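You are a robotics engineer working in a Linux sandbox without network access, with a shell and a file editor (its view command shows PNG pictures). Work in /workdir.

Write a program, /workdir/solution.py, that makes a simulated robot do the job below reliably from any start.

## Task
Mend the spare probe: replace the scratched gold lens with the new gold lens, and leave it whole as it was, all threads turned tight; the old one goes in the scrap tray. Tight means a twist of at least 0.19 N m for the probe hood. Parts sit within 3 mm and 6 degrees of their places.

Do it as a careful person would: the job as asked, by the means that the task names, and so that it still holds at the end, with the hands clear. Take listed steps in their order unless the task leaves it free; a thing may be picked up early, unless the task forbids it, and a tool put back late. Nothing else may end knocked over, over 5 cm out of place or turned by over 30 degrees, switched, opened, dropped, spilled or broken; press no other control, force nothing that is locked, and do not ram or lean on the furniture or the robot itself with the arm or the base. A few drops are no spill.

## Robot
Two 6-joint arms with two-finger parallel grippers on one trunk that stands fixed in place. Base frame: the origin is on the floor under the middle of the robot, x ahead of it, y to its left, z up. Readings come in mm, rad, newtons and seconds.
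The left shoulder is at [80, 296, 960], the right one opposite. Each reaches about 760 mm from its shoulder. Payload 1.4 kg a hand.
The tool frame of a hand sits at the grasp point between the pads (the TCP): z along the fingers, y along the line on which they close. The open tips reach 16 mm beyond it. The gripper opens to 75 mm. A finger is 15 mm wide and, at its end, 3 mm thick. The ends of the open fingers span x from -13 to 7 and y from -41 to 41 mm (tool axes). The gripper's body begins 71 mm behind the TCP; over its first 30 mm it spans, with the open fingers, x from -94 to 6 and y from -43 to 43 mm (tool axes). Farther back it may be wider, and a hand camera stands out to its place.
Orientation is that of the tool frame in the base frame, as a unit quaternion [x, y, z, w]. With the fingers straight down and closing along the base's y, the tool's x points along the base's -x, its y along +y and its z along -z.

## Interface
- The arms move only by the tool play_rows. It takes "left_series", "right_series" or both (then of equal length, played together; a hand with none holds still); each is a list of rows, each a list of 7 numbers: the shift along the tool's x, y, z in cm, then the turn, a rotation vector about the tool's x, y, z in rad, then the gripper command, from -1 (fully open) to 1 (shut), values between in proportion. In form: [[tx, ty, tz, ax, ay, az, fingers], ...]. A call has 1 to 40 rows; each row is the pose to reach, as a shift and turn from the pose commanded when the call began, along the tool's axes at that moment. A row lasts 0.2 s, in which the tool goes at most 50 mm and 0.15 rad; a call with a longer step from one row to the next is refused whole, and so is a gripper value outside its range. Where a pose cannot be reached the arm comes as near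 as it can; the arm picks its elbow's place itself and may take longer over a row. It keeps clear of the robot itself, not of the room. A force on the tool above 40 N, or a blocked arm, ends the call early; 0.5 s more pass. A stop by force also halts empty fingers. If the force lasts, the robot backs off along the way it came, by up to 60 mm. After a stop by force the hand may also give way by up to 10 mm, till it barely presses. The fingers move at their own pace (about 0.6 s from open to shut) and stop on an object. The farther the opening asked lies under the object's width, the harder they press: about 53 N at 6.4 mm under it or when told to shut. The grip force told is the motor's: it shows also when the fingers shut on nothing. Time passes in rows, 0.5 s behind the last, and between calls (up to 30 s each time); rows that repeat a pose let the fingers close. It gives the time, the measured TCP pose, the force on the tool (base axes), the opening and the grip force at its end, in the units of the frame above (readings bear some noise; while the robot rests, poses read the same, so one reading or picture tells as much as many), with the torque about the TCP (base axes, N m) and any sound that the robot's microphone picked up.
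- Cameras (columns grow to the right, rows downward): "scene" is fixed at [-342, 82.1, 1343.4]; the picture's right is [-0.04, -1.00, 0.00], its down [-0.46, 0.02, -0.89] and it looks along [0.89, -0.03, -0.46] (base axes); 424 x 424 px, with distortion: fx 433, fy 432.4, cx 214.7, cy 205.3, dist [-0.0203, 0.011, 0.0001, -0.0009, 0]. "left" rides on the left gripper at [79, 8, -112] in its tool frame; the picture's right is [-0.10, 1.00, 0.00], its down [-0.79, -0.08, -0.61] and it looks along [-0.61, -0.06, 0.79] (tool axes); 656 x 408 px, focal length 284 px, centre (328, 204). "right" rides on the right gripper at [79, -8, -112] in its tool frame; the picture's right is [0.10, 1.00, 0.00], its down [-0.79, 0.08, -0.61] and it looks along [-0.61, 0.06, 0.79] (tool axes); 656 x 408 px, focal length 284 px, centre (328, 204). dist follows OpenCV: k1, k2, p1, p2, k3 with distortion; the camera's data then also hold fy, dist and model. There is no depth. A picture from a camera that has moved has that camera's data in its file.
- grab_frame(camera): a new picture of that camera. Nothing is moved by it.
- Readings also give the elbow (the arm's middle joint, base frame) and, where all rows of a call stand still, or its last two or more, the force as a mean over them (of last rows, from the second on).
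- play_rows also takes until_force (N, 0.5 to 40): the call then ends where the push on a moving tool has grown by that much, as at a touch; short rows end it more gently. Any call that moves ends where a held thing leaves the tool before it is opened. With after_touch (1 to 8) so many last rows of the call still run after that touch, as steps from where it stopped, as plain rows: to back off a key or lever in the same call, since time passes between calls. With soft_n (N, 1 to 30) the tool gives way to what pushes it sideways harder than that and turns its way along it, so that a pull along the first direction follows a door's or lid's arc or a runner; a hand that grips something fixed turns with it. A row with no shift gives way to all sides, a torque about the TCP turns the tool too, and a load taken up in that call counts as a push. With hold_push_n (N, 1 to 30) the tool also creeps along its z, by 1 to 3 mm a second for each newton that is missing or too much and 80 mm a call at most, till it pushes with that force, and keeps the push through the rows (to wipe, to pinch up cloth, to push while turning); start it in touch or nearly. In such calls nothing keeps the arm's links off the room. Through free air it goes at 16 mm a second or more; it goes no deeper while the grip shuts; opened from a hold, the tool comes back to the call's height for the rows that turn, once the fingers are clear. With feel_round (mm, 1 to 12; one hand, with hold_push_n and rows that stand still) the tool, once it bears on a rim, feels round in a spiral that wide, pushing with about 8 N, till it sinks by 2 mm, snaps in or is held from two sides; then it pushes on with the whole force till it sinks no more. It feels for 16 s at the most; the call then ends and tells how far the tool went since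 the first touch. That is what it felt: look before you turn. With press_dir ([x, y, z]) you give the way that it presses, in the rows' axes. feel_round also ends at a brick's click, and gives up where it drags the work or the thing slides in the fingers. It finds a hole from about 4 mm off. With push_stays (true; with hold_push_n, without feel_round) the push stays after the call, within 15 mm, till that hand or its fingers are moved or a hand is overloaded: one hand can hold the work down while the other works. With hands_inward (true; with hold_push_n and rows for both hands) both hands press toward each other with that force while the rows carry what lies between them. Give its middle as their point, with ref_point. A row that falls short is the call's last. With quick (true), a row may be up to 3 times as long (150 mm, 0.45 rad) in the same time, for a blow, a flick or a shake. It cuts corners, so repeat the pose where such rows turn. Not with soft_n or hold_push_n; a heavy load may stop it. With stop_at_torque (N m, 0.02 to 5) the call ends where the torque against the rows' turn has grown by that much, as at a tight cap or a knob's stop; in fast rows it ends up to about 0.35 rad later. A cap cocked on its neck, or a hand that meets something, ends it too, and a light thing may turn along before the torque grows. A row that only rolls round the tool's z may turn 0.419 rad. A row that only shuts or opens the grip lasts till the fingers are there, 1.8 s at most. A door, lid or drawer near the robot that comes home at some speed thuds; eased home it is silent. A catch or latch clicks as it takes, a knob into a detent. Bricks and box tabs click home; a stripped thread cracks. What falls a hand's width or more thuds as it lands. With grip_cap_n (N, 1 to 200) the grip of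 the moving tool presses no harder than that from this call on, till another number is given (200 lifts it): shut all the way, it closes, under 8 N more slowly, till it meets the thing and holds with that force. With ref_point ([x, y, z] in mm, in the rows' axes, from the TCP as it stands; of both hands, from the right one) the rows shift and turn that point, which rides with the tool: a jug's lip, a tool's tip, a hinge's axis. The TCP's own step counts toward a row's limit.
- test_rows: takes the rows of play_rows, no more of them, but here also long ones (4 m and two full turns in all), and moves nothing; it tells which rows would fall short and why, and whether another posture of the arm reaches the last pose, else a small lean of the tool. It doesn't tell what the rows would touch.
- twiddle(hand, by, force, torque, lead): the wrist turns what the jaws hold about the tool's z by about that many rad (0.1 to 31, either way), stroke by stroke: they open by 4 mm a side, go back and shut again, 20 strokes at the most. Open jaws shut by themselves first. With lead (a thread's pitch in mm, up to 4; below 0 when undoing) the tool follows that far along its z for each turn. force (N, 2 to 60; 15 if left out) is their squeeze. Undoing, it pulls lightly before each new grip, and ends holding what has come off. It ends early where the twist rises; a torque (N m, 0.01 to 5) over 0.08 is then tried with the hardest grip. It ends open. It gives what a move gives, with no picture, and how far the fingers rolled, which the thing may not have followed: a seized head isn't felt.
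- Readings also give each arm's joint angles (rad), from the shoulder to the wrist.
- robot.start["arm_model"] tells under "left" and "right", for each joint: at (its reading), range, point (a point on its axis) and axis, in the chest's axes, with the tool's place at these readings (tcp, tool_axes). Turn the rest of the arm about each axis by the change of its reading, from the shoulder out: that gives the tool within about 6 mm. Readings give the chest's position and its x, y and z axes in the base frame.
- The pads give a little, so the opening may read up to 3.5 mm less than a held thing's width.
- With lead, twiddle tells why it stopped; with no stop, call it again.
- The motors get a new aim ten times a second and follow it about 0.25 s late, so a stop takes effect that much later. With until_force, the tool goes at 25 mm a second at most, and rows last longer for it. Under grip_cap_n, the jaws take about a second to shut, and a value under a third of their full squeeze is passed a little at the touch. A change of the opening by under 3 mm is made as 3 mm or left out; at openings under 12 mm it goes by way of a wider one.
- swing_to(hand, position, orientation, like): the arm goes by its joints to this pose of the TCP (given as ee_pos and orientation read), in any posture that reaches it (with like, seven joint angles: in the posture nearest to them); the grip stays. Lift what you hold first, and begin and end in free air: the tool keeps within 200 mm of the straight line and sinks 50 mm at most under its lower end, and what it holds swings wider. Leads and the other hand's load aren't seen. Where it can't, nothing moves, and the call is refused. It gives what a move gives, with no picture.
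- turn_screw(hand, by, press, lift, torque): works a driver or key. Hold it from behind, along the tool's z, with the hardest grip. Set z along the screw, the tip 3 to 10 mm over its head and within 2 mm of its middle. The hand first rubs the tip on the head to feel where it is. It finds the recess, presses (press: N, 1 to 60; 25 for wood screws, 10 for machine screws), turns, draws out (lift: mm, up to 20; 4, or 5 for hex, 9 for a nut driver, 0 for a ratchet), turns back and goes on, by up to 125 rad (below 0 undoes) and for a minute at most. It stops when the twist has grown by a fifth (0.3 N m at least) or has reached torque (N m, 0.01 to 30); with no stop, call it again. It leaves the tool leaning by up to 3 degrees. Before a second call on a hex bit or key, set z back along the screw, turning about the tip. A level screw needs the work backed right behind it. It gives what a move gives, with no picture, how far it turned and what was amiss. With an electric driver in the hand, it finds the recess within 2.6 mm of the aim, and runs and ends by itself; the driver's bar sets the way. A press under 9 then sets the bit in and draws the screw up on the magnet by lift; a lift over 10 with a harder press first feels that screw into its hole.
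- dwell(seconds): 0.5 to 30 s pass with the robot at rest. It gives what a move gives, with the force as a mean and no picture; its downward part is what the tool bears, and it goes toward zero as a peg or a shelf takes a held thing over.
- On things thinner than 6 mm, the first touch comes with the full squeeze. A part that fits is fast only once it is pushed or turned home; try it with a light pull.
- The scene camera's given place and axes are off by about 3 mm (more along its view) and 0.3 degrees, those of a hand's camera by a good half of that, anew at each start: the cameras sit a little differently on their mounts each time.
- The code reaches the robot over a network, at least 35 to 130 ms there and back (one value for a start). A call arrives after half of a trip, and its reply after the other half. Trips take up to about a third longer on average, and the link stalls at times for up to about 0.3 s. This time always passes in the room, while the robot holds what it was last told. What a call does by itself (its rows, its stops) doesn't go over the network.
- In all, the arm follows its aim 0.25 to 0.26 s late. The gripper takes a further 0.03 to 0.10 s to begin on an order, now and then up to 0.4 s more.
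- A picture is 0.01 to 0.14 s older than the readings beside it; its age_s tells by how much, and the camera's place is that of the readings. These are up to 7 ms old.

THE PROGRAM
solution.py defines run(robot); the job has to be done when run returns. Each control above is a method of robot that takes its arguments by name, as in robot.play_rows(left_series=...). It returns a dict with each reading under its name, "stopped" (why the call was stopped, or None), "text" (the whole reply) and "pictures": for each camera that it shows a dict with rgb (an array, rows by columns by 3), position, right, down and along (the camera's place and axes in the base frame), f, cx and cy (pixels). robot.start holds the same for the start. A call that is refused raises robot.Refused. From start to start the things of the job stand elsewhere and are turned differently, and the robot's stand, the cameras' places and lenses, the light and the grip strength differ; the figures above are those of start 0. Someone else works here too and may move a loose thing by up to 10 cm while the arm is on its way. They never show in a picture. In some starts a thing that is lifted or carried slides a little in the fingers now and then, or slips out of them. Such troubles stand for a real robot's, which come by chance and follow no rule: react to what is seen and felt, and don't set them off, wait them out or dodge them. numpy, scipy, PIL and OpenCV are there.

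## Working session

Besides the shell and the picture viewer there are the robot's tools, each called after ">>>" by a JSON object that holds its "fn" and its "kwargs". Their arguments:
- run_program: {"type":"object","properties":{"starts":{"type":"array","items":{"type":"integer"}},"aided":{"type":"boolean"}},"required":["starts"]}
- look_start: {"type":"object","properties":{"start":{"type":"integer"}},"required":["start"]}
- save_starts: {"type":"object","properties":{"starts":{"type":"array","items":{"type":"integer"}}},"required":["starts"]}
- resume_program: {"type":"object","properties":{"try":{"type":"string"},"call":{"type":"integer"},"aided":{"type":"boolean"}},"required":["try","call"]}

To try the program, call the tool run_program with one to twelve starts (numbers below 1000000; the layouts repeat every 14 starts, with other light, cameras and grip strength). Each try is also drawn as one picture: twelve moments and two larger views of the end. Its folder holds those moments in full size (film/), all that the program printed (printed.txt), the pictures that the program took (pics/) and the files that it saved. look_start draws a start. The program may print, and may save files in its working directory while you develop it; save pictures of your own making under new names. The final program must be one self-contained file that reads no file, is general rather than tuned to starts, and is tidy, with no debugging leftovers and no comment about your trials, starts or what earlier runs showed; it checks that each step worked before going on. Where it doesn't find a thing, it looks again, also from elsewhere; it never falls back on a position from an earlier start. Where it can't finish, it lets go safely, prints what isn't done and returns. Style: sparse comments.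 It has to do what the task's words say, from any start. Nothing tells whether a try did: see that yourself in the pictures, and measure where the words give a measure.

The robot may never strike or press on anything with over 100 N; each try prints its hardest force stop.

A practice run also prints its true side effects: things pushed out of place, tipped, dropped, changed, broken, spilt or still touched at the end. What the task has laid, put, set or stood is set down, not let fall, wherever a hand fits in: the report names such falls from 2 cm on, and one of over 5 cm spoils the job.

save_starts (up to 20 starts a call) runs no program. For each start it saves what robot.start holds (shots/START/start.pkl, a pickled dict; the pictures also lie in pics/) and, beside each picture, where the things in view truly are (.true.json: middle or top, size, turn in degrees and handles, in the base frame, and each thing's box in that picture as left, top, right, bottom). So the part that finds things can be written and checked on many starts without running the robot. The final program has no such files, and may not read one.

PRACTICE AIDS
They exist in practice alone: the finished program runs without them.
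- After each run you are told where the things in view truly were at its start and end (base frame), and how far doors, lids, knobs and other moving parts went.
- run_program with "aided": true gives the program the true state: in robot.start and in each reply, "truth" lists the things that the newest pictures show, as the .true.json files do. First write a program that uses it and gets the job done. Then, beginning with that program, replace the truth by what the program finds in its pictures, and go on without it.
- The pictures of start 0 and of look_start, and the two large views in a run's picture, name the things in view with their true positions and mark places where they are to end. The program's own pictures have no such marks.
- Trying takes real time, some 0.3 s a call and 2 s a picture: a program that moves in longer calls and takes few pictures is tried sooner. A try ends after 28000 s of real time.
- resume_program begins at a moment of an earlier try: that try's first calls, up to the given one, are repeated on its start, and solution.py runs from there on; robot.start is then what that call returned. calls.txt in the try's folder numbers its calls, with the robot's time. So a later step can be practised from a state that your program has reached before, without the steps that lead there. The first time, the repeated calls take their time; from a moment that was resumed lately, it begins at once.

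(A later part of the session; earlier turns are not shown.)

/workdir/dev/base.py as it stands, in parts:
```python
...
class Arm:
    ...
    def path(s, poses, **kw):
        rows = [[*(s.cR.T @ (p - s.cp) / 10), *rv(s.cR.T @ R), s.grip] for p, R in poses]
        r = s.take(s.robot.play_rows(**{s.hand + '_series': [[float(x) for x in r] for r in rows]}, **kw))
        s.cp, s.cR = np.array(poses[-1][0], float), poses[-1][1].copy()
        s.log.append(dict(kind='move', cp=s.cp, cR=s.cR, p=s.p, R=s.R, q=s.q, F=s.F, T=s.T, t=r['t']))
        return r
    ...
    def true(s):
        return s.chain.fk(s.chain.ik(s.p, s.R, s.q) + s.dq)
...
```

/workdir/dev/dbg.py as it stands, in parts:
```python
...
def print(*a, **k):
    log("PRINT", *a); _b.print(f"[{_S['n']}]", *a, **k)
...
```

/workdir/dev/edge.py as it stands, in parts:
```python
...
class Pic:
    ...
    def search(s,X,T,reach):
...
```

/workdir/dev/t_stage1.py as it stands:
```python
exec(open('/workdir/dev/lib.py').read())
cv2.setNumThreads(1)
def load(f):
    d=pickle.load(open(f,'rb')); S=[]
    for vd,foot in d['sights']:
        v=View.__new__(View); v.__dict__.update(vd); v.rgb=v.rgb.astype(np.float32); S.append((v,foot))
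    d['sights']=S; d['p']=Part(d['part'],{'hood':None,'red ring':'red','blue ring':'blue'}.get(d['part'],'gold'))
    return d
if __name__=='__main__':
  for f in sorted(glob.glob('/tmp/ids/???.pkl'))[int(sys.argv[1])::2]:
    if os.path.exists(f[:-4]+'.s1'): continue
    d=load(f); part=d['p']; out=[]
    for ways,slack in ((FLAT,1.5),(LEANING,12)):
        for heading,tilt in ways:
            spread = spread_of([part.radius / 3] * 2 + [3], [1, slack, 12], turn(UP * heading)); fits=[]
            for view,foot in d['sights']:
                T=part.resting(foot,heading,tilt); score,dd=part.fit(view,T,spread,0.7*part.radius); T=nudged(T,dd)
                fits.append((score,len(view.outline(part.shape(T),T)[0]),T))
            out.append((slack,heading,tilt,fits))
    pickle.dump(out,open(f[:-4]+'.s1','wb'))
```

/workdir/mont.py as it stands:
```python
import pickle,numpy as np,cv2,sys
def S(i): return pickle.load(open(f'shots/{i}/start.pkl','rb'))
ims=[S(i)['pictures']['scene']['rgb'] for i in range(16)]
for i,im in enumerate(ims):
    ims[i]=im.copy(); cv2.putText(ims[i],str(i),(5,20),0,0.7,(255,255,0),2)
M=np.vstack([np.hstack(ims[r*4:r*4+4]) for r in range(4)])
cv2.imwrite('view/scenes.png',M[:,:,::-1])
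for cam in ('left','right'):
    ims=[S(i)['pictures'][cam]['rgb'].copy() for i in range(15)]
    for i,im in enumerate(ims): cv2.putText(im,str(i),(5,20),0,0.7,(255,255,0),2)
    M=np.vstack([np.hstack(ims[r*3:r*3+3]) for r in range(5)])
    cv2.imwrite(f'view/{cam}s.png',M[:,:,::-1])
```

View /workdir/view/m.png

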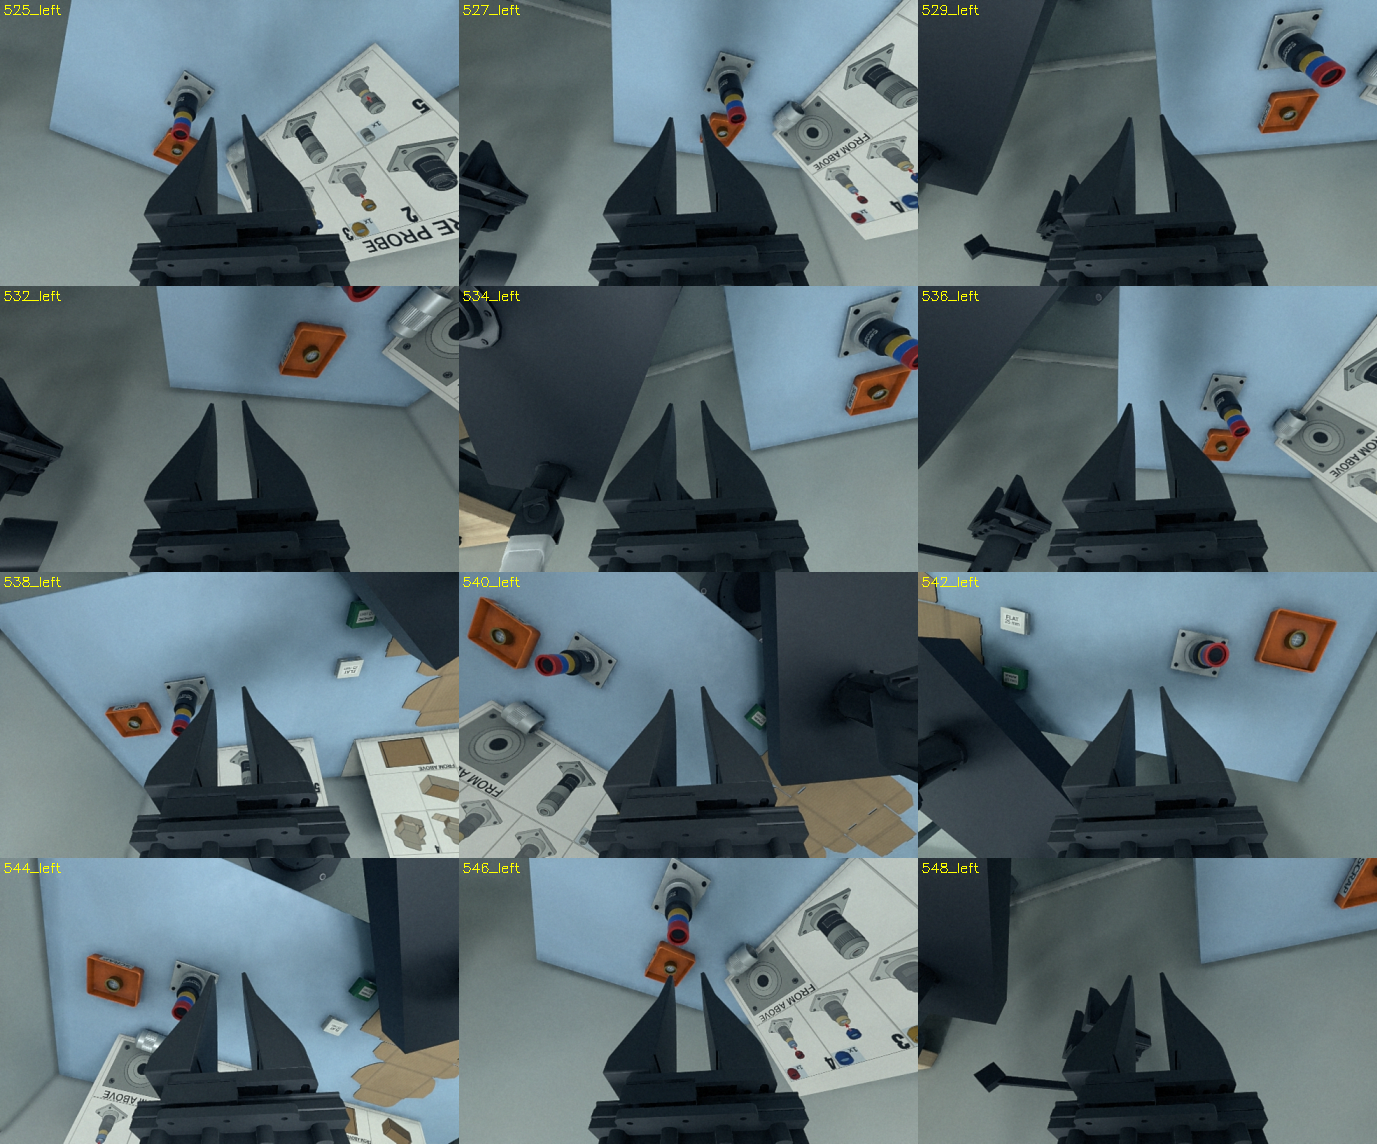

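```bash
cd /workdir/runs/054_start410/pics && python3 /workdir/dev/mont.py 553_left.png 555_left.png 557_left.png 560_left.png 562_left.png 565_left.png 569_left.png 572_left.png 576_left.png 579_left.png 581_left.png 586_left.png -c 3 -s 0.7 -g 1.5
```

```text
(no output)
```

View /workdir/view/m.png

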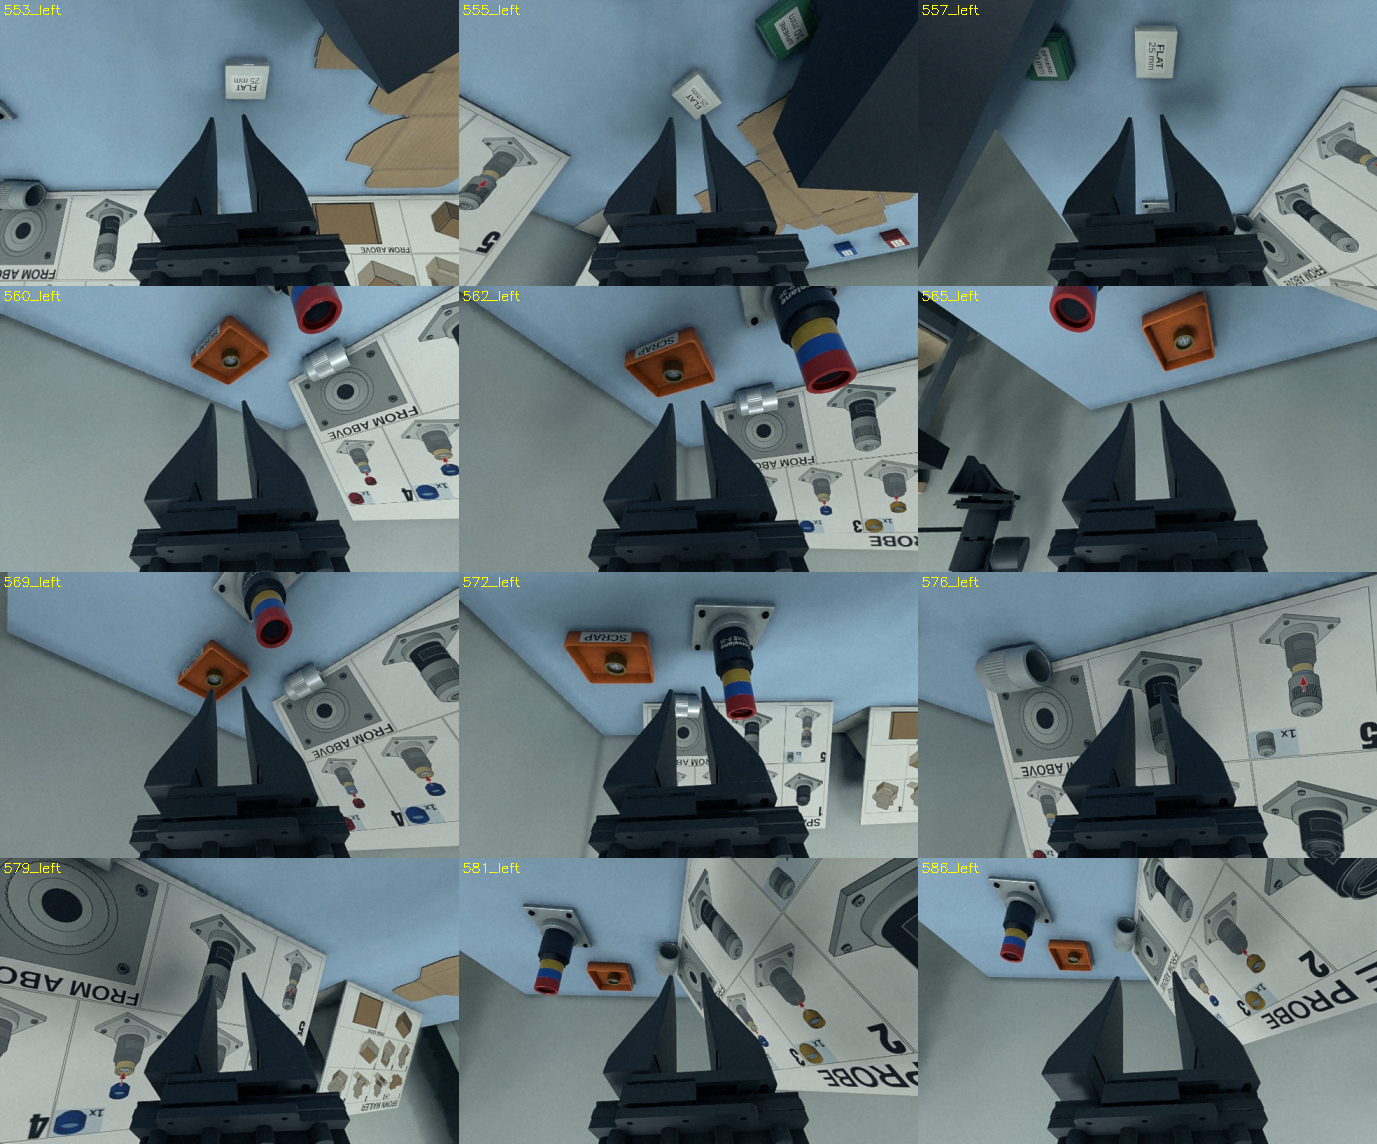

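```bash
cd /workdir && cat dev/dbg.py; cat dev/lib.py; cat dev/slip.py; cat dev/drop.py; cat dev/ev.sh dev/lg.sh; cat src/p1_arm.py
```

```text
# ======================= DEBUG HOOKS
import sys as _sys, time as _time, traceback as _tb, pickle as _pk, builtins as _b
np.set_printoptions(precision=1, suppress=True, linewidth=200)
_S = {"t": 0, "n": 0, "truth": [], "fits": [], "pic": 0}
_LOG = []
def log(*a):
    _LOG.append(" ".join(str(x) for x in [f"[{_S['n']:4d} {_S['t']:6.1f}]", *[round(float(x), 2) if isinstance(x, (float, np.floating)) else x for x in a]]))
def print(*a, **k):
    log("PRINT", *a); _b.print(f"[{_S['n']}]", *a, **k)
class _Robot:
    def __init__(s, r): s._r = r; s.start = r.start; s.Refused = r.Refused
    def __getattr__(s, n):
        f = getattr(s._r, n)
        def g(**k):
            _S["n"] += 1
            rep = f(**k)
            _S["t"] = rep.get("t", _S["t"]) or _S["t"]
            if n == "grab_frame": _S["truth"] = rep.get("truth") or []; _S["pic"] += 1
            else: _S["rep"] = rep
            if rep.get("stopped") or "out of reach" in rep.get("text", ""): log("STOP", n, rep.get("stopped"), "|", rep["text"][:420].replace("\n", " "))
            return rep
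        return g
def truth(name):
    T = _S["truth"]
    T = T.get("things", []) if isinstance(T, dict) else T
    for t in T:
        if t["name"] == name and "centre" in t: return t
def _wrap(cls, name, after=None):
    f = getattr(cls, name)
    def g(self, *a, **k):
        if after is None: log(">>", name, *[getattr(x, "name", x) for x in a])
        r = f(self, *a, **k)
        if after: after(self, r, *a, **k)
        return r
    setattr(cls, name, g)
def _after_fit(view, r, shape, T, *a, **k):
    view.__dict__.setdefault("fits", []).append((shape, inv(view.camera) @ nudged(T, r[1]), r[0]))
_wrap(View, "fit", _after_fit)
_VIEWS = []
_KEPT = []
def _flush(keep):
    while len(_VIEWS) > keep:
        n, v = _VIEWS.pop(0)
        _KEPT.append((n, v.camera, [(sh is RING, C, sc) for sh, C, sc in v.__dict__.get("fits", [])], v.open.copy()))
        im = cv2.resize(np.clip(v.rgb[..., ::-1] * 1.5, 0, 255).astype(np.uint8), None, fx=2, fy=2, interpolation=cv2.INTER_CUBIC)
        op, v.open = v.open, np.ones_like(v.open)
        for shape, C, sc in v.__dict__.get("fits", [])[:12]:
            for x, y in v.outline(shape, v.camera @ C)[1]:
                cv2.circle(im, (int(round(2 * x + .5)), int(round(2 * y + .5))), 1, (0, 255, 0) if sc > .55 else (0, 0, 255), -1)
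        v.open = op
        cv2.drawContours(im, cv2.findContours(cv2.resize(op, None, fx=2, fy=2, interpolation=0), cv2.RETR_LIST, cv2.CHAIN_APPROX_NONE)[0], -1, (255, 128, 0), 1)
        cv2.imwrite(f"v{n:04d}.jpg", im, [cv2.IMWRITE_JPEG_QUALITY, 80])
def _after_look(job, view, *a, **k):
    _flush(8)
    _VIEWS.append((_S["n"], view))
    s = [f"{f[2]:.2f}" for f in view.__dict__.get("fits", [])]
    extra = []
    if job.held:
        H = job.arm.tool @ job.hold
        extra += ["held", H[:3, 3] - job.on_probe(0), "lean", H[:2, 2] * 57.3, "hold", job.hold[:3, 3], round(np.degrees(np.arctan2(-job.hold[0, 2], -job.hold[2, 2])), 1)]
    for n in ("probe hood", "red stop ring", "blue lens", "scratched gold lens", "gold lens", "scrap tray"):
        t = truth(n)
        if t: extra += [f"\n        T {n}: {t['centre']} z{t.get('foot_top_z')} tilt {t.get('tilt')} yaw {t.get('yaw')}"] if _S.get(n) != t["centre"] + [t.get("tilt")] else []; _S[n] = t["centre"] + [t.get("tilt")]
    log("look", _S["pic"], s, "probe", job.eye.x[:2], "off", job.arm.error * 1000, *extra)
_wrap(Job, "look", _after_look)
_wrap(Job, "refit", lambda j, r, v, p, near, *a, **k: log("refit", p.name, round(v.fits[-1][2], 2), "col", round(v.share(p.colour, apply(v.camera @ v.fits[-1][1], p.hull)), 2) if p.colour else "", near[:3, 3], r if r is None else (r[:3, 3], r[:3, 2])))
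_wrap(Job, "spot_tray", lambda j, r, v: log("tray", r[0], r[1] is not None and (r[1][:2, 3], round(np.degrees(np.arctan2(r[1][1, 0], r[1][0, 0]))))))
_wrap(Job, "free_spot", lambda j, r, p, *a: log("spot", p.name, r))
_wrap(Job, "best_hold", lambda j, r, p, t: len(t) > 1 and log("pitch", p.name, r[0], np.degrees(np.arctan2(-r[1][0, 2], -r[1][2, 2]))))
_wrap(Job, "candidates", lambda j, r, v, p, near: log("cands", p.name, *r))
_wrap(Job, "identify", lambda j, r, p, f: log("identified", p.name, f, r if r is None else (r[:3, 3], r[:3, 2])))
for _n in ("survey", "unscrew", "take", "set_down", "insert", "tighten", "release", "let_go", "locate", "stand_up"): _wrap(Job, _n)
_PLAYS = []
_play = Arm.play
def _p(self, aims, **k):
    a0, q0 = self.aim.copy(), self.q.copy()
    try: _play(self, aims, **k)
    finally:
        rep = _S["rep"]
        fr = _sys._getframe(1); who = []
        while fr and len(who) < 4: who.append(fr.f_code.co_name); fr = fr.f_back
        _PLAYS.append(dict(n=_S["n"], a0=a0, q0=q0, aims=np.array(aims), q=self.q.copy(), who=who, held=bool(_S["job"].held), width=self.width, tool=self.tool[:3, 3],
                       F=rep["left_ft_force"], M=rep["left_ft_torque"], lead=self.lead.copy(), qr=np.array(rep["left_joint angles"])[JOINTS]))
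Arm.play = _p
def _save(job):
    _pk.dump(_PLAYS, open("plays.pkl", "wb"))
    open("log.txt", "w").write("\n".join(_LOG) + "\n")
    _flush(0); _pk.dump(_KEPT, open("views.pkl", "wb"))
    m = cv2.cvtColor(cv2.resize(job.table * 120 + np.uint8(40) * (job.unseen > 0), None, fx=4, fy=4, interpolation=0), cv2.COLOR_GRAY2BGR)
    P = lambda p: tuple(int(c) for c in (np.array(p[:2]) - MAP_CORNER)[::-1])
    cv2.circle(m, P(job.eye.x), 27, (255, 255, 255), 2)
    for p in job.parts:
        if p.at is not None: cv2.circle(m, P(p.at[:3, 3]), int(p.radius), (0, 255, 255), 2)
    if job.tray is not None: cv2.polylines(m, [np.array([P(x) for x in apply(job.tray, [[50, 42, 0], [-50, 42, 0], [-50, -42, 0], [50, -42, 0]])])], True, (0, 128, 255), 2)
    cv2.imwrite("map.png", m[::-1, ::-1])
_run = run
_init = Job.__init__
def _i(self, r): _S["job"] = self; _init(self, r)
Job.__init__ = _i
def run(robot):
    try: _run(_Robot(robot))
    except Exception: _b.print(_tb.format_exc()[-900:]); log(_tb.format_exc())
    log("end cpu", _time.process_time())
    _save(_S["job"])
import pickle,glob,json,sys,os
def log(*a): pass
exec(open('/workdir/src/p1_arm.py').read()); exec(open('/workdir/src/p2_eye.py').read()); exec(open('/workdir/src/p3_job.py').read())
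np.set_printoptions(precision=2,suppress=True,linewidth=200)
def load_views(run):
    V=pickle.load(open(f'{run}/views.pkl','rb'))
    pics=sorted(glob.glob(f'{run}/pics/*_left.png'),key=lambda f:int(os.path.basename(f).split('_')[0]))[1:]
    out=[]
    for (n,cam,fits,op),f in zip(V,pics):
        v=View.__new__(View); rgb=cv2.imread(f)[...,::-1]
        v.rgb=cv2.GaussianBlur(rgb.astype(np.float32),(0,0),0.6); j=json.load(open(f[:-4]+'.json')) if os.path.exists(f[:-4]+'.json') else {}
        v.f=j.get('f',284.); v.centre=np.array([j.get('cx',328.),j.get('cy',204.)]); v.camera=cam; v.open=op
        v.frame=cv2.erode(np.ones(rgb.shape[:2],np.uint8),np.ones((7,7)),borderValue=0); v.fits=fits; v.n=n; v.file=f
        out.append(v)
    return out


# ======================= DEV: lets parts fall at a random moment of a carry, to practise the recovery
_SL = dict(rng=None, n=0, armed=False, done=set())
_travel = Job.travel
def _tr(self, goal):
    if _SL["rng"] is None and self.probe_known:
        _SL["rng"] = np.random.default_rng(int(abs(self.eye.x[0] * 1000 + self.eye.x[1] * 77)))
    who = _sys._getframe(1).f_code.co_name
    if self.held and _SL["n"] < MAX_DROPS and (self.held.name, who) not in _SL["done"] and not toppled(self.arm.tool @ self.hold):
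        _SL["done"].add((self.held.name, who))
        if _SL["rng"].random() < (P_RING if self.held.colour else P_HOOD):
            _SL["armed"] = True
    try: _travel(self, goal)
    finally: _SL["armed"] = False
Job.travel = _tr
_follow = Arm.follow
def _fo(self, goals):
    job, rng = _S["job"], _SL["rng"]
    main = _sys._getframe(1).f_code.co_name == "travel"
    if not _SL["armed"] or not main and rng.random() < 0.6:
        return _follow(self, goals)
    _SL["armed"] = False; _SL["n"] += 1
    k = int(rng.integers(1, len(goals) + 1)); real = self.robot; opened = 1 - (self.width + 14) / 37.5
    class Spy:
        Refused = real.Refused
        def play_rows(s, left_series, **o):
            rows = [list(r) for r in left_series]
            for r in rows[max(0, len(rows) - 4):]: r[6] = opened
            return real.play_rows(left_series=rows, **o)
        def dwell(s, **k): return real.dwell(**k)
    self.robot, self.load = Spy(), 0
    try: _follow(self, goals[:k + 2])
    finally: self.robot = real
    self.grip = opened
    log("DROP", job.held.name, (self.tool @ job.hold)[:3, 3] - job.on_probe(0))
    self.take(real.dwell(seconds=1.5))
    raise Trouble("DEV drop " + job.held.name)
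Arm.follow = _fo
_ns = Job.next_step
def _n(self):
    s = _ns(self)
    return None if s and s[0] == self.tighten else s
Job.next_step = _n
Job.withdraw = lambda self: self.travel(next(self.lookouts()))
MAX_DROPS, P_RING, P_HOOD = 5, 0.4, 0.8


# ======================= DEV: lets a part fall on purpose, to practise the recovery
_sd = Job.set_down
_rng = [None]
DROP_PLAN = {}
def _drop(self, foot, anyhow=False):
    if _rng[0] is None:
        _rng[0] = np.random.default_rng(int(abs(self.eye.x[0] * 1000 + self.eye.x[1] * 77)))
    rng, part = _rng[0], self.held
    if part.name in DROPS and part.name not in DROP_PLAN and not toppled(self.arm.tool @ self.hold):
        DROP_PLAN[part.name] = True
        for _ in range(200):
            f = foot + np.r_[rng.uniform(-70, 70, 2), 0]
            T = part.resting(f, self.arm.chain.bearing(f) + rng.choice([-1, 1]) * rng.uniform(1.0, 1.9), np.radians(rng.uniform(42, 54)))
            T = raised(T, rng.uniform(30, 70))
            cell = tuple(np.round((f[:2] - MAP_CORNER) / CELL).astype(int))
            edge = cv2.distanceTransform(cv2.morphologyEx(self.table, cv2.MORPH_CLOSE, np.ones((25, 25))), cv2.DIST_L2, 5) * CELL
            if edge[cell] > 80 and self.clearance(f[None]) > 45 and self.merit(part, T, self.hold) > 2: break
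        else:
            log("no drop place"); return _sd(self, foot, anyhow)
        self.travel(self.carrying(T))
        log("DROP", part.name, f)
        self.arm.jaws(2 * part.radius + 20)
        self.robot.dwell(seconds=1.5)
        raise Trouble("DEV drop")
    return _sd(self, foot, anyhow)
Job.set_down = _drop
_ns = Job.next_step
def _n(self):
    s = _ns(self)
    return None if STOP_AT_FIT and s and s[0] == self.fit else s
Job.next_step = _n
DROPS, STOP_AT_FIT = ("red ring", "blue ring", "hood"), True
#!/bin/bash
# ev.sh RUN [a b]: main events
/workdir/dev/lg.sh $1 ${2:-0} ${3:-9999} 150 | grep "PRINT\|>> stand\|>> take\|identified\|\] way\|DROP\|Error\|STOP" | grep -v "\] pitch"| sed 's/array//g' | cut -c1-120
#!/bin/bash
# lg.sh RUN a b : log lines between calls a and b
awk -v a=$2 -v b=$3 '/^\[/{n=substr($1,2); if(n=="")n=$2; n=n+0} n>=a&&n<=b' /workdir/runs/$1/log.txt | sed 's/off \[[^]]*\]//; s/probe \[[^]]*\]//; s/  */ /g' | cut -c1-${4:-170}
"""Replaces the scratched gold lens of the spare probe, with the left arm and its hand camera.

Lengths are in mm, poses are 4x4 matrices in the base frame. A part's own frame sits at the
middle of its top, with z along its axis.
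"""
import collections
import copy
import itertools

import cv2
import numpy as np
from numpy.linalg import inv, norm
from scipy.spatial.transform import Rotation

TABLE = 740.0
AHEAD, UP = np.array([[1.0, 0.0, 0.0], [0.0, 0.0, 1.0]])


class Trouble(Exception):
    """A step did not work."""


def turn(w):
    return cv2.Rodrigues(np.asarray(w, float))[0]


def angle_of(R):
    return Rotation.from_matrix(R).as_rotvec()


def pose(p, R=np.eye(3)):
    T = np.eye(4)
    T[:3, :3], T[:3, 3] = R, p
    return T


def apply(T, X):
    return np.asarray(X, float) @ T[:3, :3].T + T[:3, 3]


def nudged(T, d):
    return pose(T[:3, 3] + d[:3], turn(d[3:]) @ T[:3, :3])


def raised(T, dz):
    return pose(T[:3, 3] + dz * UP, T[:3, :3])


def gap(A, B):
    """The shift and turn that take pose B to pose A."""
    return np.r_[A[:3, 3] - B[:3, 3], angle_of(A[:3, :3] @ B[:3, :3].T)]


def facing(heading, pitch):
    """The tool's axes for level jaws, with the fingers leaning from plumb toward the heading."""
    return turn(UP * heading) @ turn([0, -pitch, 0]) @ np.diag([-1.0, 1.0, -1.0])


def read_pose(reply, hand):
    return pose(reply[hand + "_ee_pos"], Rotation.from_quat(reply[hand + "_orientation"]).as_matrix())


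def row(start, goal, grip):
    step = inv(start) @ goal
    return [float(v) for v in (*step[:3, 3] / 10, *angle_of(step[:3, :3]), grip)]


# ---------------------------------------------------------------- the arm

JOINTS = [0, 1, 3, 4, 5, 6]
FRICTION = np.array([8, 30, 18, 21, 19, 15]) / 1000  # how far a joint's aim leads it, rad
LEVER = np.array([480, 450, 400, 240, 170, 40.0])
EFFORT = np.array([110, 70, 110, 25, 25, 5.0])
CARE = np.array([1, 1, 0.5, 45, 45, 25])


class Chain:
    def __init__(self, start):
        model, chest = start["arm_model"]["left"], np.array(start["chest position"])
        self.at = np.array(model["at"])[JOINTS]
        self.low, self.high = np.array(model["range"])[JOINTS].T
        self.point = np.array(model["point"])[JOINTS] + chest
        self.axis = np.array(model["axis"])[JOINTS]
        self.axis /= norm(self.axis, axis=1)[:, None]
        self.tool = pose(model["tcp"] + chest, Rotation.from_matrix(np.transpose(model["tool_axes"])).as_matrix())

    def forward(self, q):
        """The tool's pose and its Jacobian."""
        T, axes, points = np.eye(4), [], []
        for axis, point, angle in zip(self.axis, self.point, q - self.at):
            axes.append(T[:3, :3] @ axis)
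            points.append(apply(T, point))
            R = turn(axis * angle)
            T = T @ pose(point - R @ point, R)
        T = T @ self.tool
        return T, np.vstack([np.cross(axes, T[:3, 3] - points).T, np.transpose(axes)])

    def pose(self, q):
        return self.forward(q)[0]

    def solve(self, goal, q):
        """The joint angles for a pose, near q, or None."""
        for _ in range(40):
            T, J = self.forward(q)
            step = np.linalg.lstsq(J, gap(goal, T), rcond=None)[0]
            if np.abs(step).max() < 1e-5:
                return q
            q = q + step * min(1, 0.3 / np.abs(step).max())
            q[2] = max(q[2], 0.3)
        return None

    def bearing(self, p):
        return np.arctan2(p[1] - self.point[0, 1], p[0] - self.point[0, 0])

    def distance(self, p):
        return norm(p[:2] - self.point[0, :2])

    def room(self, q):
        """How far a posture is from the joints' ends and from a straight or folded elbow, rad."""
        return -1.0 if q is None else min((q - self.low).min(), (self.high - q).min(), (q[2] - 0.5) / 2, 2.62 - q[2])


class Arm:
    """Moves the left arm joint by joint, leading each joint by what its friction takes."""

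    def __init__(self, robot):
        self.robot = robot
        self.chain = Chain(robot.start)
        self.error = np.zeros(6)
        self.lead = np.array([-FRICTION, FRICTION])
        self.grip, self.load = -1.0, 0
        self.take(robot.start)
        self.aim = self.q.copy()

    def take(self, reply):
        self.reading = read_pose(reply, "left")
        self.width = reply["left_gripper_width"]
        self.twist = -np.dot(reply["left_ft_torque"], self.reading[:3, 2])
        q = np.array(reply["left_joint angles"])[JOINTS]
        T, J = self.chain.forward(q)
        self.q = q + J[:3].T @ np.linalg.solve(J[:3] @ J[:3].T + 3e4 * np.eye(3), gap(self.reading, T)[:3])

    @property
    def tool(self):
        return self.chain.pose(self.q + self.error)

    def solve(self, goal, near=None):
        if near is None:
            bearing = self.chain.bearing(goal[:3, 3])
            roll = np.arctan2(goal[1, 1], goal[0, 1]) - np.pi / 2 - bearing
            near = np.array([-bearing, 0.7, 1.3, 0.9, 1.57, (roll + np.pi) % (2 * np.pi) - np.pi])
        q = self.chain.solve(goal, near + self.error)
        return None if q is None else q - self.error

    def room(self, goal):
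        return self.chain.room(self.solve(goal))

    def play(self, aims, **options):
        """Plays joint aims as rows."""
        path = [self.aim]
        for aim in aims:
            aim = np.clip(aim, self.chain.low + 0.01, self.chain.high - 0.01)
            step = gap(self.chain.pose(aim), self.chain.pose(path[-1]))
            n = 1 + int(max(norm(step[:3]) / 42, norm(step[3:]) / 0.135))
            path += list(np.linspace(path[-1], aim, n + 1)[1:])
        for i in range(1, len(path), 40):
            start, part = self.chain.pose(self.aim), path[i:i + 40]
            try:
                reply = self.robot.play_rows(left_series=[row(start, self.chain.pose(q), self.grip) for q in part], **options)
            except self.robot.Refused as refusal:
                raise Trouble(f"a move was refused: {refusal}") from None
            self.take(reply)
            self.aim = self.q if reply["stopped"] or "out of reach" in reply["text"] else part[-1]
            if reply["stopped"] or self.width < self.load - 4:
                self.take(self.robot.dwell(seconds=1.5))
                if self.width < self.load - 4:
                    self.load = 0
                    raise Trouble("it slipped out of the fingers")
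                raise Trouble(reply["stopped"])

    def leads(self, way):
        return self.lead.mean(0) + way * (self.lead[1] - self.lead[0]) / 2

    def follow(self, goals):
        qs = [self.q]
        for goal in goals:
            qs.append(self.solve(goal, qs[-1]))
            if qs[-1] is None:
                raise Trouble("a place is out of the arm's reach")
        ways = np.clip(np.diff(qs, axis=0) * LEVER * len(goals) / 1.5, -1, 1)
        aims = [self.q + 0.7 * self.leads(ways[0])] + [q + self.leads(way) for q, way in zip(qs[1:], ways)]
        self.play(aims + aims[-1:])

    def move(self, goal, step=20.0):
        start = self.tool
        d = gap(goal, start)
        n = 2 + int(max(norm(d[:3]) / step, norm(d[3:]) / 0.1))
        self.follow([nudged(start, d * k / n) for k in range(1, n + 1)])

    def creep(self, goal):
        """Takes one small step toward a pose with as few joints as will do, and learns their friction."""
        T, J = self.chain.forward(self.q + self.error)
        miss, J = gap(goal, T) * CARE, J * CARE[:, None]
        best = None
        for moving in itertools.product((0, 1), repeat=6):
            A = J * moving
            d = np.linalg.solve(A.T @ A + np.diag(EFFORT * 0.05) ** 2, A.T @ miss)
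            cost = norm(miss - A @ d) ** 2 + np.dot(moving, (EFFORT * 0.005) ** 2)
            if best is None or cost < best[0]:
                best = cost, d
        d, start, before = best[1], self.aim, self.q
        way = np.sign(d)
        aim = self.q + self.leads(way) + 0.8 * d
        self.play([start + (aim - start) * k for k in (0.5, 0.8, 1, 1, 1)])
        for j in np.flatnonzero(way):
            seen = way[j] * (self.aim - self.q)[j] + 0.001 * (way[j] * (self.q - before)[j] < 0.001)
            self.lead[int(way[j] > 0), j] = way[j] * np.clip(seen, 0.3 * FRICTION[j] - 0.004, 1.5 * FRICTION[j] + 0.02)

    def settle(self, goal, within=0.7, tries=8):
        for _ in range(tries):
            miss = gap(goal, self.tool) * CARE
            if norm(miss[:3]) < within and norm(miss[3:]) < 0.6 + within / 3:
                return
            self.creep(goal)

    def glide(self, goal, step, push=4.5):
        """Creeps straight up or down to a pose; False where something holds the tool back."""
        way, short, lead = np.sign(goal[2, 3] - self.tool[2, 3]), 0.0, self.lead.copy()
        while (left := way * (goal[2, 3] - self.tool[2, 3])) > 0.7:
            ask, z = min(step, max(left, 1.2)), self.tool[2, 3]
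            self.creep(raised(goal, way * (ask - left)))
            short = max(0.0, short + 0.65 * ask - way * (self.tool[2, 3] - z))
            if short == 0:
                lead = self.lead.copy()
            if short > push:
                self.lead = lead
                return False
        return True

    def back_off(self, distance):
        """Lifts the hand; at the end of the arm's reach it draws back along the fingers, or swings up from the shoulder."""
        swung = self.chain.pose(self.q + self.error - np.eye(6)[1] * distance / LEVER[1])
        goal = max(raised(self.tool, distance), self.tool @ pose(-distance * UP), key=lambda T: min(0, self.room(T)))
        self.move(swung if self.solve(goal, self.q) is None else goal, 8)

    def relax(self):
        self.play([self.q + self.leads(0)] * 2)

    def jaws(self, width, force=200):
        self.grip, self.load = max(-1.0, 1 - width / 37.5), 0
        self.play([self.aim], grip_cap_n=force)

    def clamp(self, width, force):
        """Shuts the jaws; tells whether they hold a thing of about that width."""
        self.relax()
        self.jaws(0, force)
        self.load = self.width if -4.5 < self.width - width < 0.7 else 0
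        return self.load > 0
```

```bash
cd /workdir && cat dev/t_dog4.py; echo -----; cat dev/t_dog5.py; echo ----; cat runs/054_start410/pics/527_left.json; echo; ls runs | tr '\n' ' ' | sed 's/_start/_/g' | cut -c1-6000; ls /tmp/ids | head -3; nproc
```

```text
exec(open('/workdir/dev/t_hoodc.py').read().split("if __name__")[0])
cv2.setNumThreads(1)
runs=[r for r in sorted(glob.glob('/workdir/runs/0*')) if os.path.exists(r+'/views.pkl') and r[14:17]>='038' and 'locate hood' in open(r+'/log.txt').read()]
out=[]
for r in runs:
  L=open(r+'/log.txt').read().split('\n')
  marks=[(int(re.match(r'\[ *(\d+)',l)[1]),'locate' in l) for l in L if '>> locate' in l or '] votes' in l]
  for j,v,h,z in itertools.islice(cases(r),16 if r[14:17]<'051' else 200):
    if z<700: continue
    last=[m for m in marks if m[0]<=v.n]
    if not last: continue
    tour=[m for m in last if m[1]][-1][0]
    close=not last[-1][1] and last[-1][0]<v.n
    v.cover(apply(j.eye.probe(), np.c_[np.sign(SCREWS) * PLATE, np.full(4, PLATE_TOP)]))
    silver=v.silver(v.project(CELLS[j.table > 0]))
    out.append(dict(name=r[14:]+f'_{tour}',close=close,h=h,z=z,n=v.n,x=j.eye.x,tray=j.tray,off=j.off_table.astype(np.float16),cam=v.camera,f=v.f,c=v.centre,
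        m=cv2.imencode('.png',(v.open+silver).astype(np.uint8))[1],dark=v.spots_of(v.dark_spots(), TABLE + HOOD_HEIGHT, 18)))
pickle.dump(out,open('/tmp/dog4.pkl','wb'))
-----
exec(open('/workdir/dev/t_hoodc.py').read().split("if __name__")[0])
cv2.setNumThreads(1)
D=pickle.load(open('/tmp/dog4.pkl','rb'))
def mk(d):
    j=Job.__new__(Job); j.eye=E(); j.hood,j.old,j.new=Part('hood'),Part('scratched lens','gold'),Part('new lens','gold')
    j.parts=[j.hood]; j.eye.x=d['x']; j.off_table=d['off'].astype(np.float32); j.tray=d['tray']
    v=View.__new__(View); v.camera,v.f,v.centre=d['cam'],d['f'],d['c']; m=cv2.imdecode(d['m'],0); v.open=(m>0).astype(np.uint8)
    return j,v,(m>1).astype(np.uint8)
def old(j,view,silver,d):
    pixels, cut = np.argwhere(silver), silver.copy()
    cut[tuple(pixels.T)] = j.off_table[cell_of(view.on_level(pixels[:, ::-1], TABLE))] < -6
    places=list(d['dark'])
    for mask in (silver, cut):
        places += [p for p in view.blobs(mask, TABLE + 40, 15, 48) if all(norm((p - q)[:2]) > 30 for q in places)]
    return places
def dog(level=36,thr=.36,back=-6,nb=0,s=(3.5,9),dark=1):
  def f(j,view,silver,d):
    u=view.project(CELLS+level*UP)
    seen, grey = (view.pick(mask, u).astype(np.float32) for mask in (view.open, silver))
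    backed = j.off_table[cell_of(view.on_level(u, TABLE))].reshape(MAP_SIZE) < back
    w=seen*np.maximum(backed,1-nb).astype(np.float32)
    near, wide = (cv2.GaussianBlur(grey*backed, (0, 0), k) / (cv2.GaussianBlur(w, (0, 0), k) + 0.01) for k in s)
    c=(near-wide)*seen*(backed if nb else 1)
    places=list(d['dark'])*dark
    return places+[p for p in CELLS[(c>thr)&(c==cv2.dilate(c,disc(30)))] if all(norm((p - q)[:2]) > 30 for q in places)]
  return f
def ev(label,f,show=False):
    E_=[]; tours=collections.defaultdict(list); H={}
    for d in D:
        j,v,s=mk(d); h=d['h']
        P=[np.r_[p[:2],TABLE] for p in f(j,v,s,d)]; P=[p for p in P if norm(p[:2]-j.eye.x[:2])<340 and not j.taken(p,j.hood)]
        e=[norm(p[:2]-h) for p in P]; E_.append((min(e+[99]),d['z'],sum(x>45 for x in e)))
        if not d['close']: tours[d['name']]+=P; H[d['name']]=h,d['x']
    e=np.array(E_); ranks={}
    for key,feet in tours.items():
        h,x=H[key]; ranks[key]=-1
        for k in range(9):
            if not feet: break
            place=max(feet,key=lambda f:sum(norm(f-o)<25 for o in feet)-norm(f[:2]-x[:2])/150)
            if norm(place[:2]-h)<40: ranks[key]=k; break
            feet=[f for f in feet if norm(f-place)>30]
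    r=[(int((e[m,0]<45).sum()),np.percentile(e[m,0][e[m,0]<45],[50,90]).round()) for m in (e[:,1]<768,e[:,1]>=768)]
    print(label,'false',int(e[:,2].sum()),r,sorted(collections.Counter(ranks.values()).items()))
    if show: print({k:v for k,v in ranks.items() if v})
if __name__=='__main__':
    ev('old',old,1)
    ev('dog',dog(),1)
    for k in (dict(thr=.32),dict(thr=.28),dict(back=0),dict(back=8),dict(nb=.5),dict(nb=1),dict(level=41),dict(level=30),dict(s=(4,11)),dict(dark=0)): ev(str(k),dog(**k))
----
{"position": [227.5, 237.8, 1088.1], "right": [0.4972, 0.8666, 0.0425], "down": [0.5195, -0.3366, 0.7854], "along": [0.695, -0.3684, -0.6176], "f": 284.5, "cx": 328.0, "cy": 204.0, "age_s": 0.023}
002_5 003_4 004_4 005_1 005_4 006_0 007_0 008_0 009_0 010_0 010_5 011_0 012_1 012_13 012_2 012_3 013_13 013_3 014_0 014_1 014_13 014_2 015_10 015_11 015_12 015_13 015_2 015_3 015_4 015_5 015_6 015_7 015_8 015_9 016_10 016_9 017_100 017_101 017_102 017_103 017_104 017_105 017_106 017_109 017_110 017_111 017_98 017_99 018_101 018_107 018_108 018_109 018_111 018_99 019_0 019_10 019_7 019_9 020_0 020_10 020_12 020_3 020_4 020_5 020_7 020_8 020_9 021_0 021_10 021_12 021_4 021_8 022_0 022_12 022_3 022_8 023_0 023_3 023_6 023_8 023_9 024_6 025_6 026_6 027_8 028_108 028_109 028_99 029_109 030_200 030_201 030_202 030_203 030_204 030_205 030_206 030_207 030_208 030_209 030_210 030_211 031_212 031_213 031_214 031_215 031_216 031_217 031_218 031_219 031_220 031_221 031_222 031_223 032_213 032_214 032_216 032_218 033_224 033_225 033_226 033_227 033_228 033_229 033_230 033_231 033_232 033_233 033_234 033_235 034_225 035_225 036_223 036_225 036_227 036_230 037_225 037_226 038_236 038_237 038_238 038_239 038_241 038_244 038_246 038_249 039_239 039_240 039_241 039_242 039_243 039_244 039_245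 039_247 040_242 040_247 040_248 040_250 040_251 040_252 041_250 041_251 041_253 041_254 041_255 041_256 042_260 042_261 042_262 042_263 042_264 042_265 042_266 042_267 042_268 042_269 042_270 042_271 043_300 043_301 043_302 043_303 043_304 043_305 043_306 043_307 043_308 043_309 043_310 043_311 045_310 046_310 047_310 048_300 049_320 049_321 049_322 049_323 049_324 049_325 049_326 049_327 050_320 050_321 050_322 050_328 050_329 050_330 050_331 050_332 051_340 051_341 051_342 051_343 051_344 051_345 051_346 051_347 051_348 051_349 051_350 051_351 052_352 052_353 052_354 052_355 052_356 052_357 052_358 052_359 052_360 052_361 052_362 052_363 053_370 053_371 053_372 053_373 053_374 053_375 053_376 053_377 053_378 053_379 053_380 053_381 054_400 054_401 054_402 054_403 054_404 054_405 054_406 054_407 054_408 054_409 054_410 054_411 
000.pkl
000.s1
001.pkl
2
```

```bash
cd /workdir && cat dev/t_hoodc.py; echo ------; cat dev/t_rec.py; echo -----; cat runs/054_start410/pics/527_left.json; ls runs/054_start410/pics | grep -v "left\.\(png\|json\)"; sed -n 470,480p runs/054_start410/calls.txt
```

```text
exec(open('/workdir/dev/lib.py').read())
import re
class E:
    def probe(s,x=None): return pose([s.x[0],s.x[1],TABLE],turn(UP*s.x[2]))
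def nums(s): return np.array([float(x) for x in re.findall(r'-?\d+\.?\d*',s)])
def cases(run):
    L=open(f'{run}/log.txt').read().split('\n'); V={v.n:v for v in load_views(run)}
    j=Job.__new__(Job); j.eye=E(); j.hood,j.old,j.new=Part('hood'),Part('scratched lens','gold'),Part('new lens','gold')
    j.parts=[j.hood]; j.stack=[]; j.tray=None; j.turns=4
    j.table,j.off_table,j.unseen=np.zeros((3,*MAP_SIZE),np.uint8)
    P=[nums(m[1]) for l in L if (m:=re.search(r'probe (\[[^]]*\])',l))]
    j.eye.x=np.r_[P[7],-np.pi/4]; T0=None; hood=None; n=0; first_n=[]; seen=set()
    for v in list(V.values())[:4]: j.map_table(v)
    for l in L:
        if m:=re.match(r'\[ *(\d+) ',l): n=int(m[1])
        if m:=re.search(r'T probe hood: (\[[^]]*\])',l):
            hood=nums(m[1]); T0=hood if T0 is None else T0
        if '] tray ' in l and (m:=re.search(r'array\((\[[^]]*\])\), (-?\d+)',l)): j.tray=pose(np.r_[nums(m[1]),TABLE],turn(UP*np.radians(float(m[2]))))
        if 'sits hood' in l and n in V and n not in seen: j.map_table(V[n])
        if 'cands hood' in l and n in V and n not in seen:
            seen.add(n)
            yield j,V[n],hood[:2]+j.eye.x[:2]-T0[:2],hood[2]
if __name__=='__main__':
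    runs=[r for r in sorted(glob.glob('/workdir/runs/0*')) if os.path.exists(r+'/views.pkl') and r[14:17]>='038' and 'locate hood' in open(r+'/log.txt').read()]
    data=[]
    for r in runs:
        for k,(j,v,h,z) in enumerate(cases(r)):
            if k>=14: break
            v.rgb=v.rgb.astype(np.float16); v.fits=None
            data.append((r[14:],dict(x=j.eye.x,table=j.table.copy(),off=j.off_table.copy(),tray=j.tray),v.__dict__,h,z))
    pickle.dump(data,open('/tmp/hoodc.pkl','wb')); print(len(data),len(runs))
------
exec(open('/workdir/dev/t_stage1.py').read().split("if __name__")[0])
for f in sorted(glob.glob('/tmp/ids/???.pkl'))[int(sys.argv[1])::2]:
    d=load(f); p=d['p']; S=[(v,[ft]) for v,ft in d['sights']]
    if norm(d['c'][:2]-d['foot'][:2])>40: continue
    sh,T=p.recognise(S,d['foot'][2],FLAT,1.5)
    if sh<.6: sh,T=max((sh,T),p.recognise(S,d['foot'][2],LEANING,12),key=first)
    off,t=int(norm(p.foot(T)[:2]-d['c'][:2])),int(np.degrees(np.arccos(np.clip(T[2,2],-1,1))))
    if sh<.6 or off>12 or abs(t-d['tilt'])>10: print(f[-7:-4],d['part'],d['tilt'],round(sh,2),off,t,round(p.foot(T)[2]-d['foot'][2],1),flush=True)
-----
{"position": [227.5, 237.8, 1088.1], "right": [0.4972, 0.8666, 0.0425], "down": [0.5195, -0.3366, 0.7854], "along": [0.695, -0.3684, -0.6176], "f": 284.5, "cx": 328.0, "cy": 204.0, "age_s": 0.023}000_right.json
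000_right.png
000_scene.json
000_scene.png
470 820.5 s play_rows
471 822.6 s dwell
472 823.6 s play_rows
473 826.3 s play_rows
474 826.4 s grab_frame
475 827.6 s play_rows
476 831.1 s play_rows
477 831.2 s grab_frame
478 834.4 s play_rows
479 834.5 s grab_frame
480 837.8 s play_rows
```

```bash
cd /workdir && ls shots | tr '\n' ' '; python3 - <<'E'
import json,glob
for s in range(14):
    f=f'shots/{s}/pics/000_scene.true.json'
    try: d=json.load(open(f))
    except Exception as e: print(s,e); continue
    T=d.get('things',d) if isinstance(d,dict) else d
    for t in T:
        if t['name'] in('leaflet',): print(s,{k:v for k,v in t.items() if k not in('box',)})
        if t['name'] in('probe hood',): print('    hood',t['centre'])
E
```

```text
0 1 10 11 12 13 14 15 16 17 18 19 2 3 300 310 4 5 6 7 8 9     hood [442.0, 159.0, 837.0]
0 {'name': 'leaflet', 'centre': [553.0, 325.0, 873.0], 'size': [420.0, 193.0, 265.0], 'yaw': -47.0, 'tilt': 0, 'foot_top_z': [740.0, 1005.0]}
    hood [513.0, 159.0, 837.0]
    hood [513.0, 230.0, 837.0]
2 {'name': 'leaflet', 'centre': [629.0, 441.0, 873.0], 'size': [420.0, 193.0, 265.0], 'yaw': -45.0, 'tilt': 0, 'foot_top_z': [740.0, 1005.0]}
    hood [442.0, 159.0, 837.0]
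3 {'name': 'leaflet', 'centre': [237.0, 817.0, 873.0], 'size': [420.0, 193.0, 265.0], 'yaw': -45.0, 'tilt': 0, 'foot_top_z': [740.0, 1005.0]}
3 {'name': 'leaflet', 'centre': [528.0, 306.0, 873.0], 'size': [420.0, 193.0, 265.0], 'yaw': -47.0, 'tilt': 0, 'foot_top_z': [740.0, 1005.0]}
    hood [477.0, 194.0, 837.0]
4 {'name': 'leaflet', 'centre': [631.0, 454.0, 873.0], 'size': [420.0, 193.0, 265.0], 'yaw': -45.0, 'tilt': 0, 'foot_top_z': [740.0, 1005.0]}
    hood [477.0, 124.0, 837.0]
5 {'name': 'leaflet', 'centre': [671.0, 282.0, 873.0], 'size': [420.0, 193.0, 265.0], 'yaw': -58.0, 'tilt': 0, 'foot_top_z': [740.0, 1005.0]}
    hood [513.0, 159.0, 837.0]
6 {'name': 'leaflet', 'centre': [620.0, 306.0, 873.0], 'size': [420.0, 193.0, 265.0], 'yaw': -47.0, 'tilt': 0, 'foot_top_z': [740.0, 1005.0]}
    hood [442.0, 159.0, 837.0]
7 {'name': 'leaflet', 'centre': [601.0, 392.0, 873.0], 'size': [420.0, 193.0, 265.0], 'yaw': -46.0, 'tilt': 0, 'foot_top_z': [740.0, 1005.0]}
    hood [407.0, 124.0, 837.0]
8 {'name': 'leaflet', 'centre': [571.0, 369.0, 873.0], 'size': [420.0, 193.0, 265.0], 'yaw': -47.0, 'tilt': 0, 'foot_top_z': [740.0, 1005.0]}
    hood [442.0, 159.0, 837.0]
9 {'name': 'leaflet', 'centre': [605.0, 387.0, 873.0], 'size': [420.0, 193.0, 265.0], 'yaw': -50.0, 'tilt': 0, 'foot_top_z': [740.0, 1005.0]}
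    hood [477.0, 124.0, 837.0]
10 {'name': 'leaflet', 'centre': [632.0, 331.0, 873.0], 'size': [420.0, 193.0, 265.0], 'yaw': -56.0, 'tilt': 0, 'foot_top_z': [740.0, 1005.0]}
    hood [407.0, 124.0, 837.0]
11 {'name': 'leaflet', 'centre': [548.0, 364.0, 873.0], 'size': [420.0, 193.0, 265.0], 'yaw': -37.0, 'tilt': 0, 'foot_top_z': [740.0, 1005.0]}
    hood [407.0, 124.0, 837.0]
12 {'name': 'leaflet', 'centre': [620.0, 294.0, 873.0], 'size': [420.0, 193.0, 265.0], 'yaw': -52.0, 'tilt': 0, 'foot_top_z': [740.0, 1005.0]}
    hood [513.0, 89.0, 837.0]
13 {'name': 'leaflet', 'centre': [611.0, 332.0, 873.0], 'size': [420.0, 193.0, 265.0], 'yaw': -57.0, 'tilt': 0, 'foot_top_z': [740.0, 1005.0]}
```

```bash
cd /workdir && cat > dev/t_leaf0.py <<'E'
import json,glob,re,os,numpy as np
LEAF={1:None}
for s in range(20):
    d=json.load(open(f'shots/{s}/pics/000_scene.true.json')); T=d.get('things',d) if isinstance(d,dict) else d
    for t in T:
        if t['name']=='leaflet' and t['centre'][1]<600: LEAF[s%14]=t
def nums(s): return np.array([float(x) for x in re.findall(r'-?\d+\.?\d*',s)])
for r in sorted(glob.glob('runs/0[345]*')):
    if not os.path.exists(r+'/log.txt'): continue
    L=open(r+'/log.txt').read().split('\n'); lf=LEAF[int(r.split('start')[1])%14]
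    if lf is None: continue
    a=np.radians(lf['yaw']); u=np.array([np.cos(a),np.sin(a)]); n=np.array([-u[1],u[0]]); c=np.array(lf['centre'][:2])-96.5*n
    cur={}; out=[]
    for l in L:
        if m:=re.search(r'T (probe hood|red stop ring|blue lens|scratched gold lens|gold lens): (\[[^]]*\]).*tilt (\S+)',l): cur[m[1]]=(nums(m[2]),m[3])
        if m:=re.search(r'identified (hood|red ring|blue ring|new lens|scratched lens) .*',l):
            k={'hood':'probe hood','red ring':'red stop ring','blue ring':'blue lens','new lens':'gold lens','scratched lens':'scratched gold lens'}[m[1]]
            if k in cur:
                p,t=cur[k]; d=(p[:2]-c)@n; s=(p[:2]-c)@u
                if d>-35 and abs(s)<230 and p[2]>700: out.append((m[1],int(d),int(s),t,'None' not in l))
    if out: print(r[5:],out[:8],'| STOP' if 'Stopped' in open(r+'/printed.txt').read() else '')
E
python3 dev/t_leaf0.py
```

```text
040_start250 [('hood', -34, -25, '180', False), ('hood', -34, -25, '180', False), ('hood', -34, -25, '180', False), ('hood', -34, -25, '180', False), ('hood', -34, -25, '180', False), ('hood', -34, -25, '180', False), ('hood', -34, -25, '180', False), ('hood', -34, -25, '180', False)] | STOP
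049_start322 [('hood', -25, 119, '180', True)] | STOP
050_start320 [('hood', -22, 90, '90', True), ('scratched lens', 0, 108, '0', True)] 
052_start359 [('red ring', -15, 45, '0', True), ('red ring', -19, -12, '0', True)] 
052_start362 [('red ring', -15, -43, '0', True)] 
053_start372 [('new lens', -25, 225, '0', True), ('red ring', -16, 94, '0', True)] | STOP
053_start373 [('red ring', -34, 9, '180', True)] 
053_start375 [('new lens', -11, 81, '89', True)] 
```

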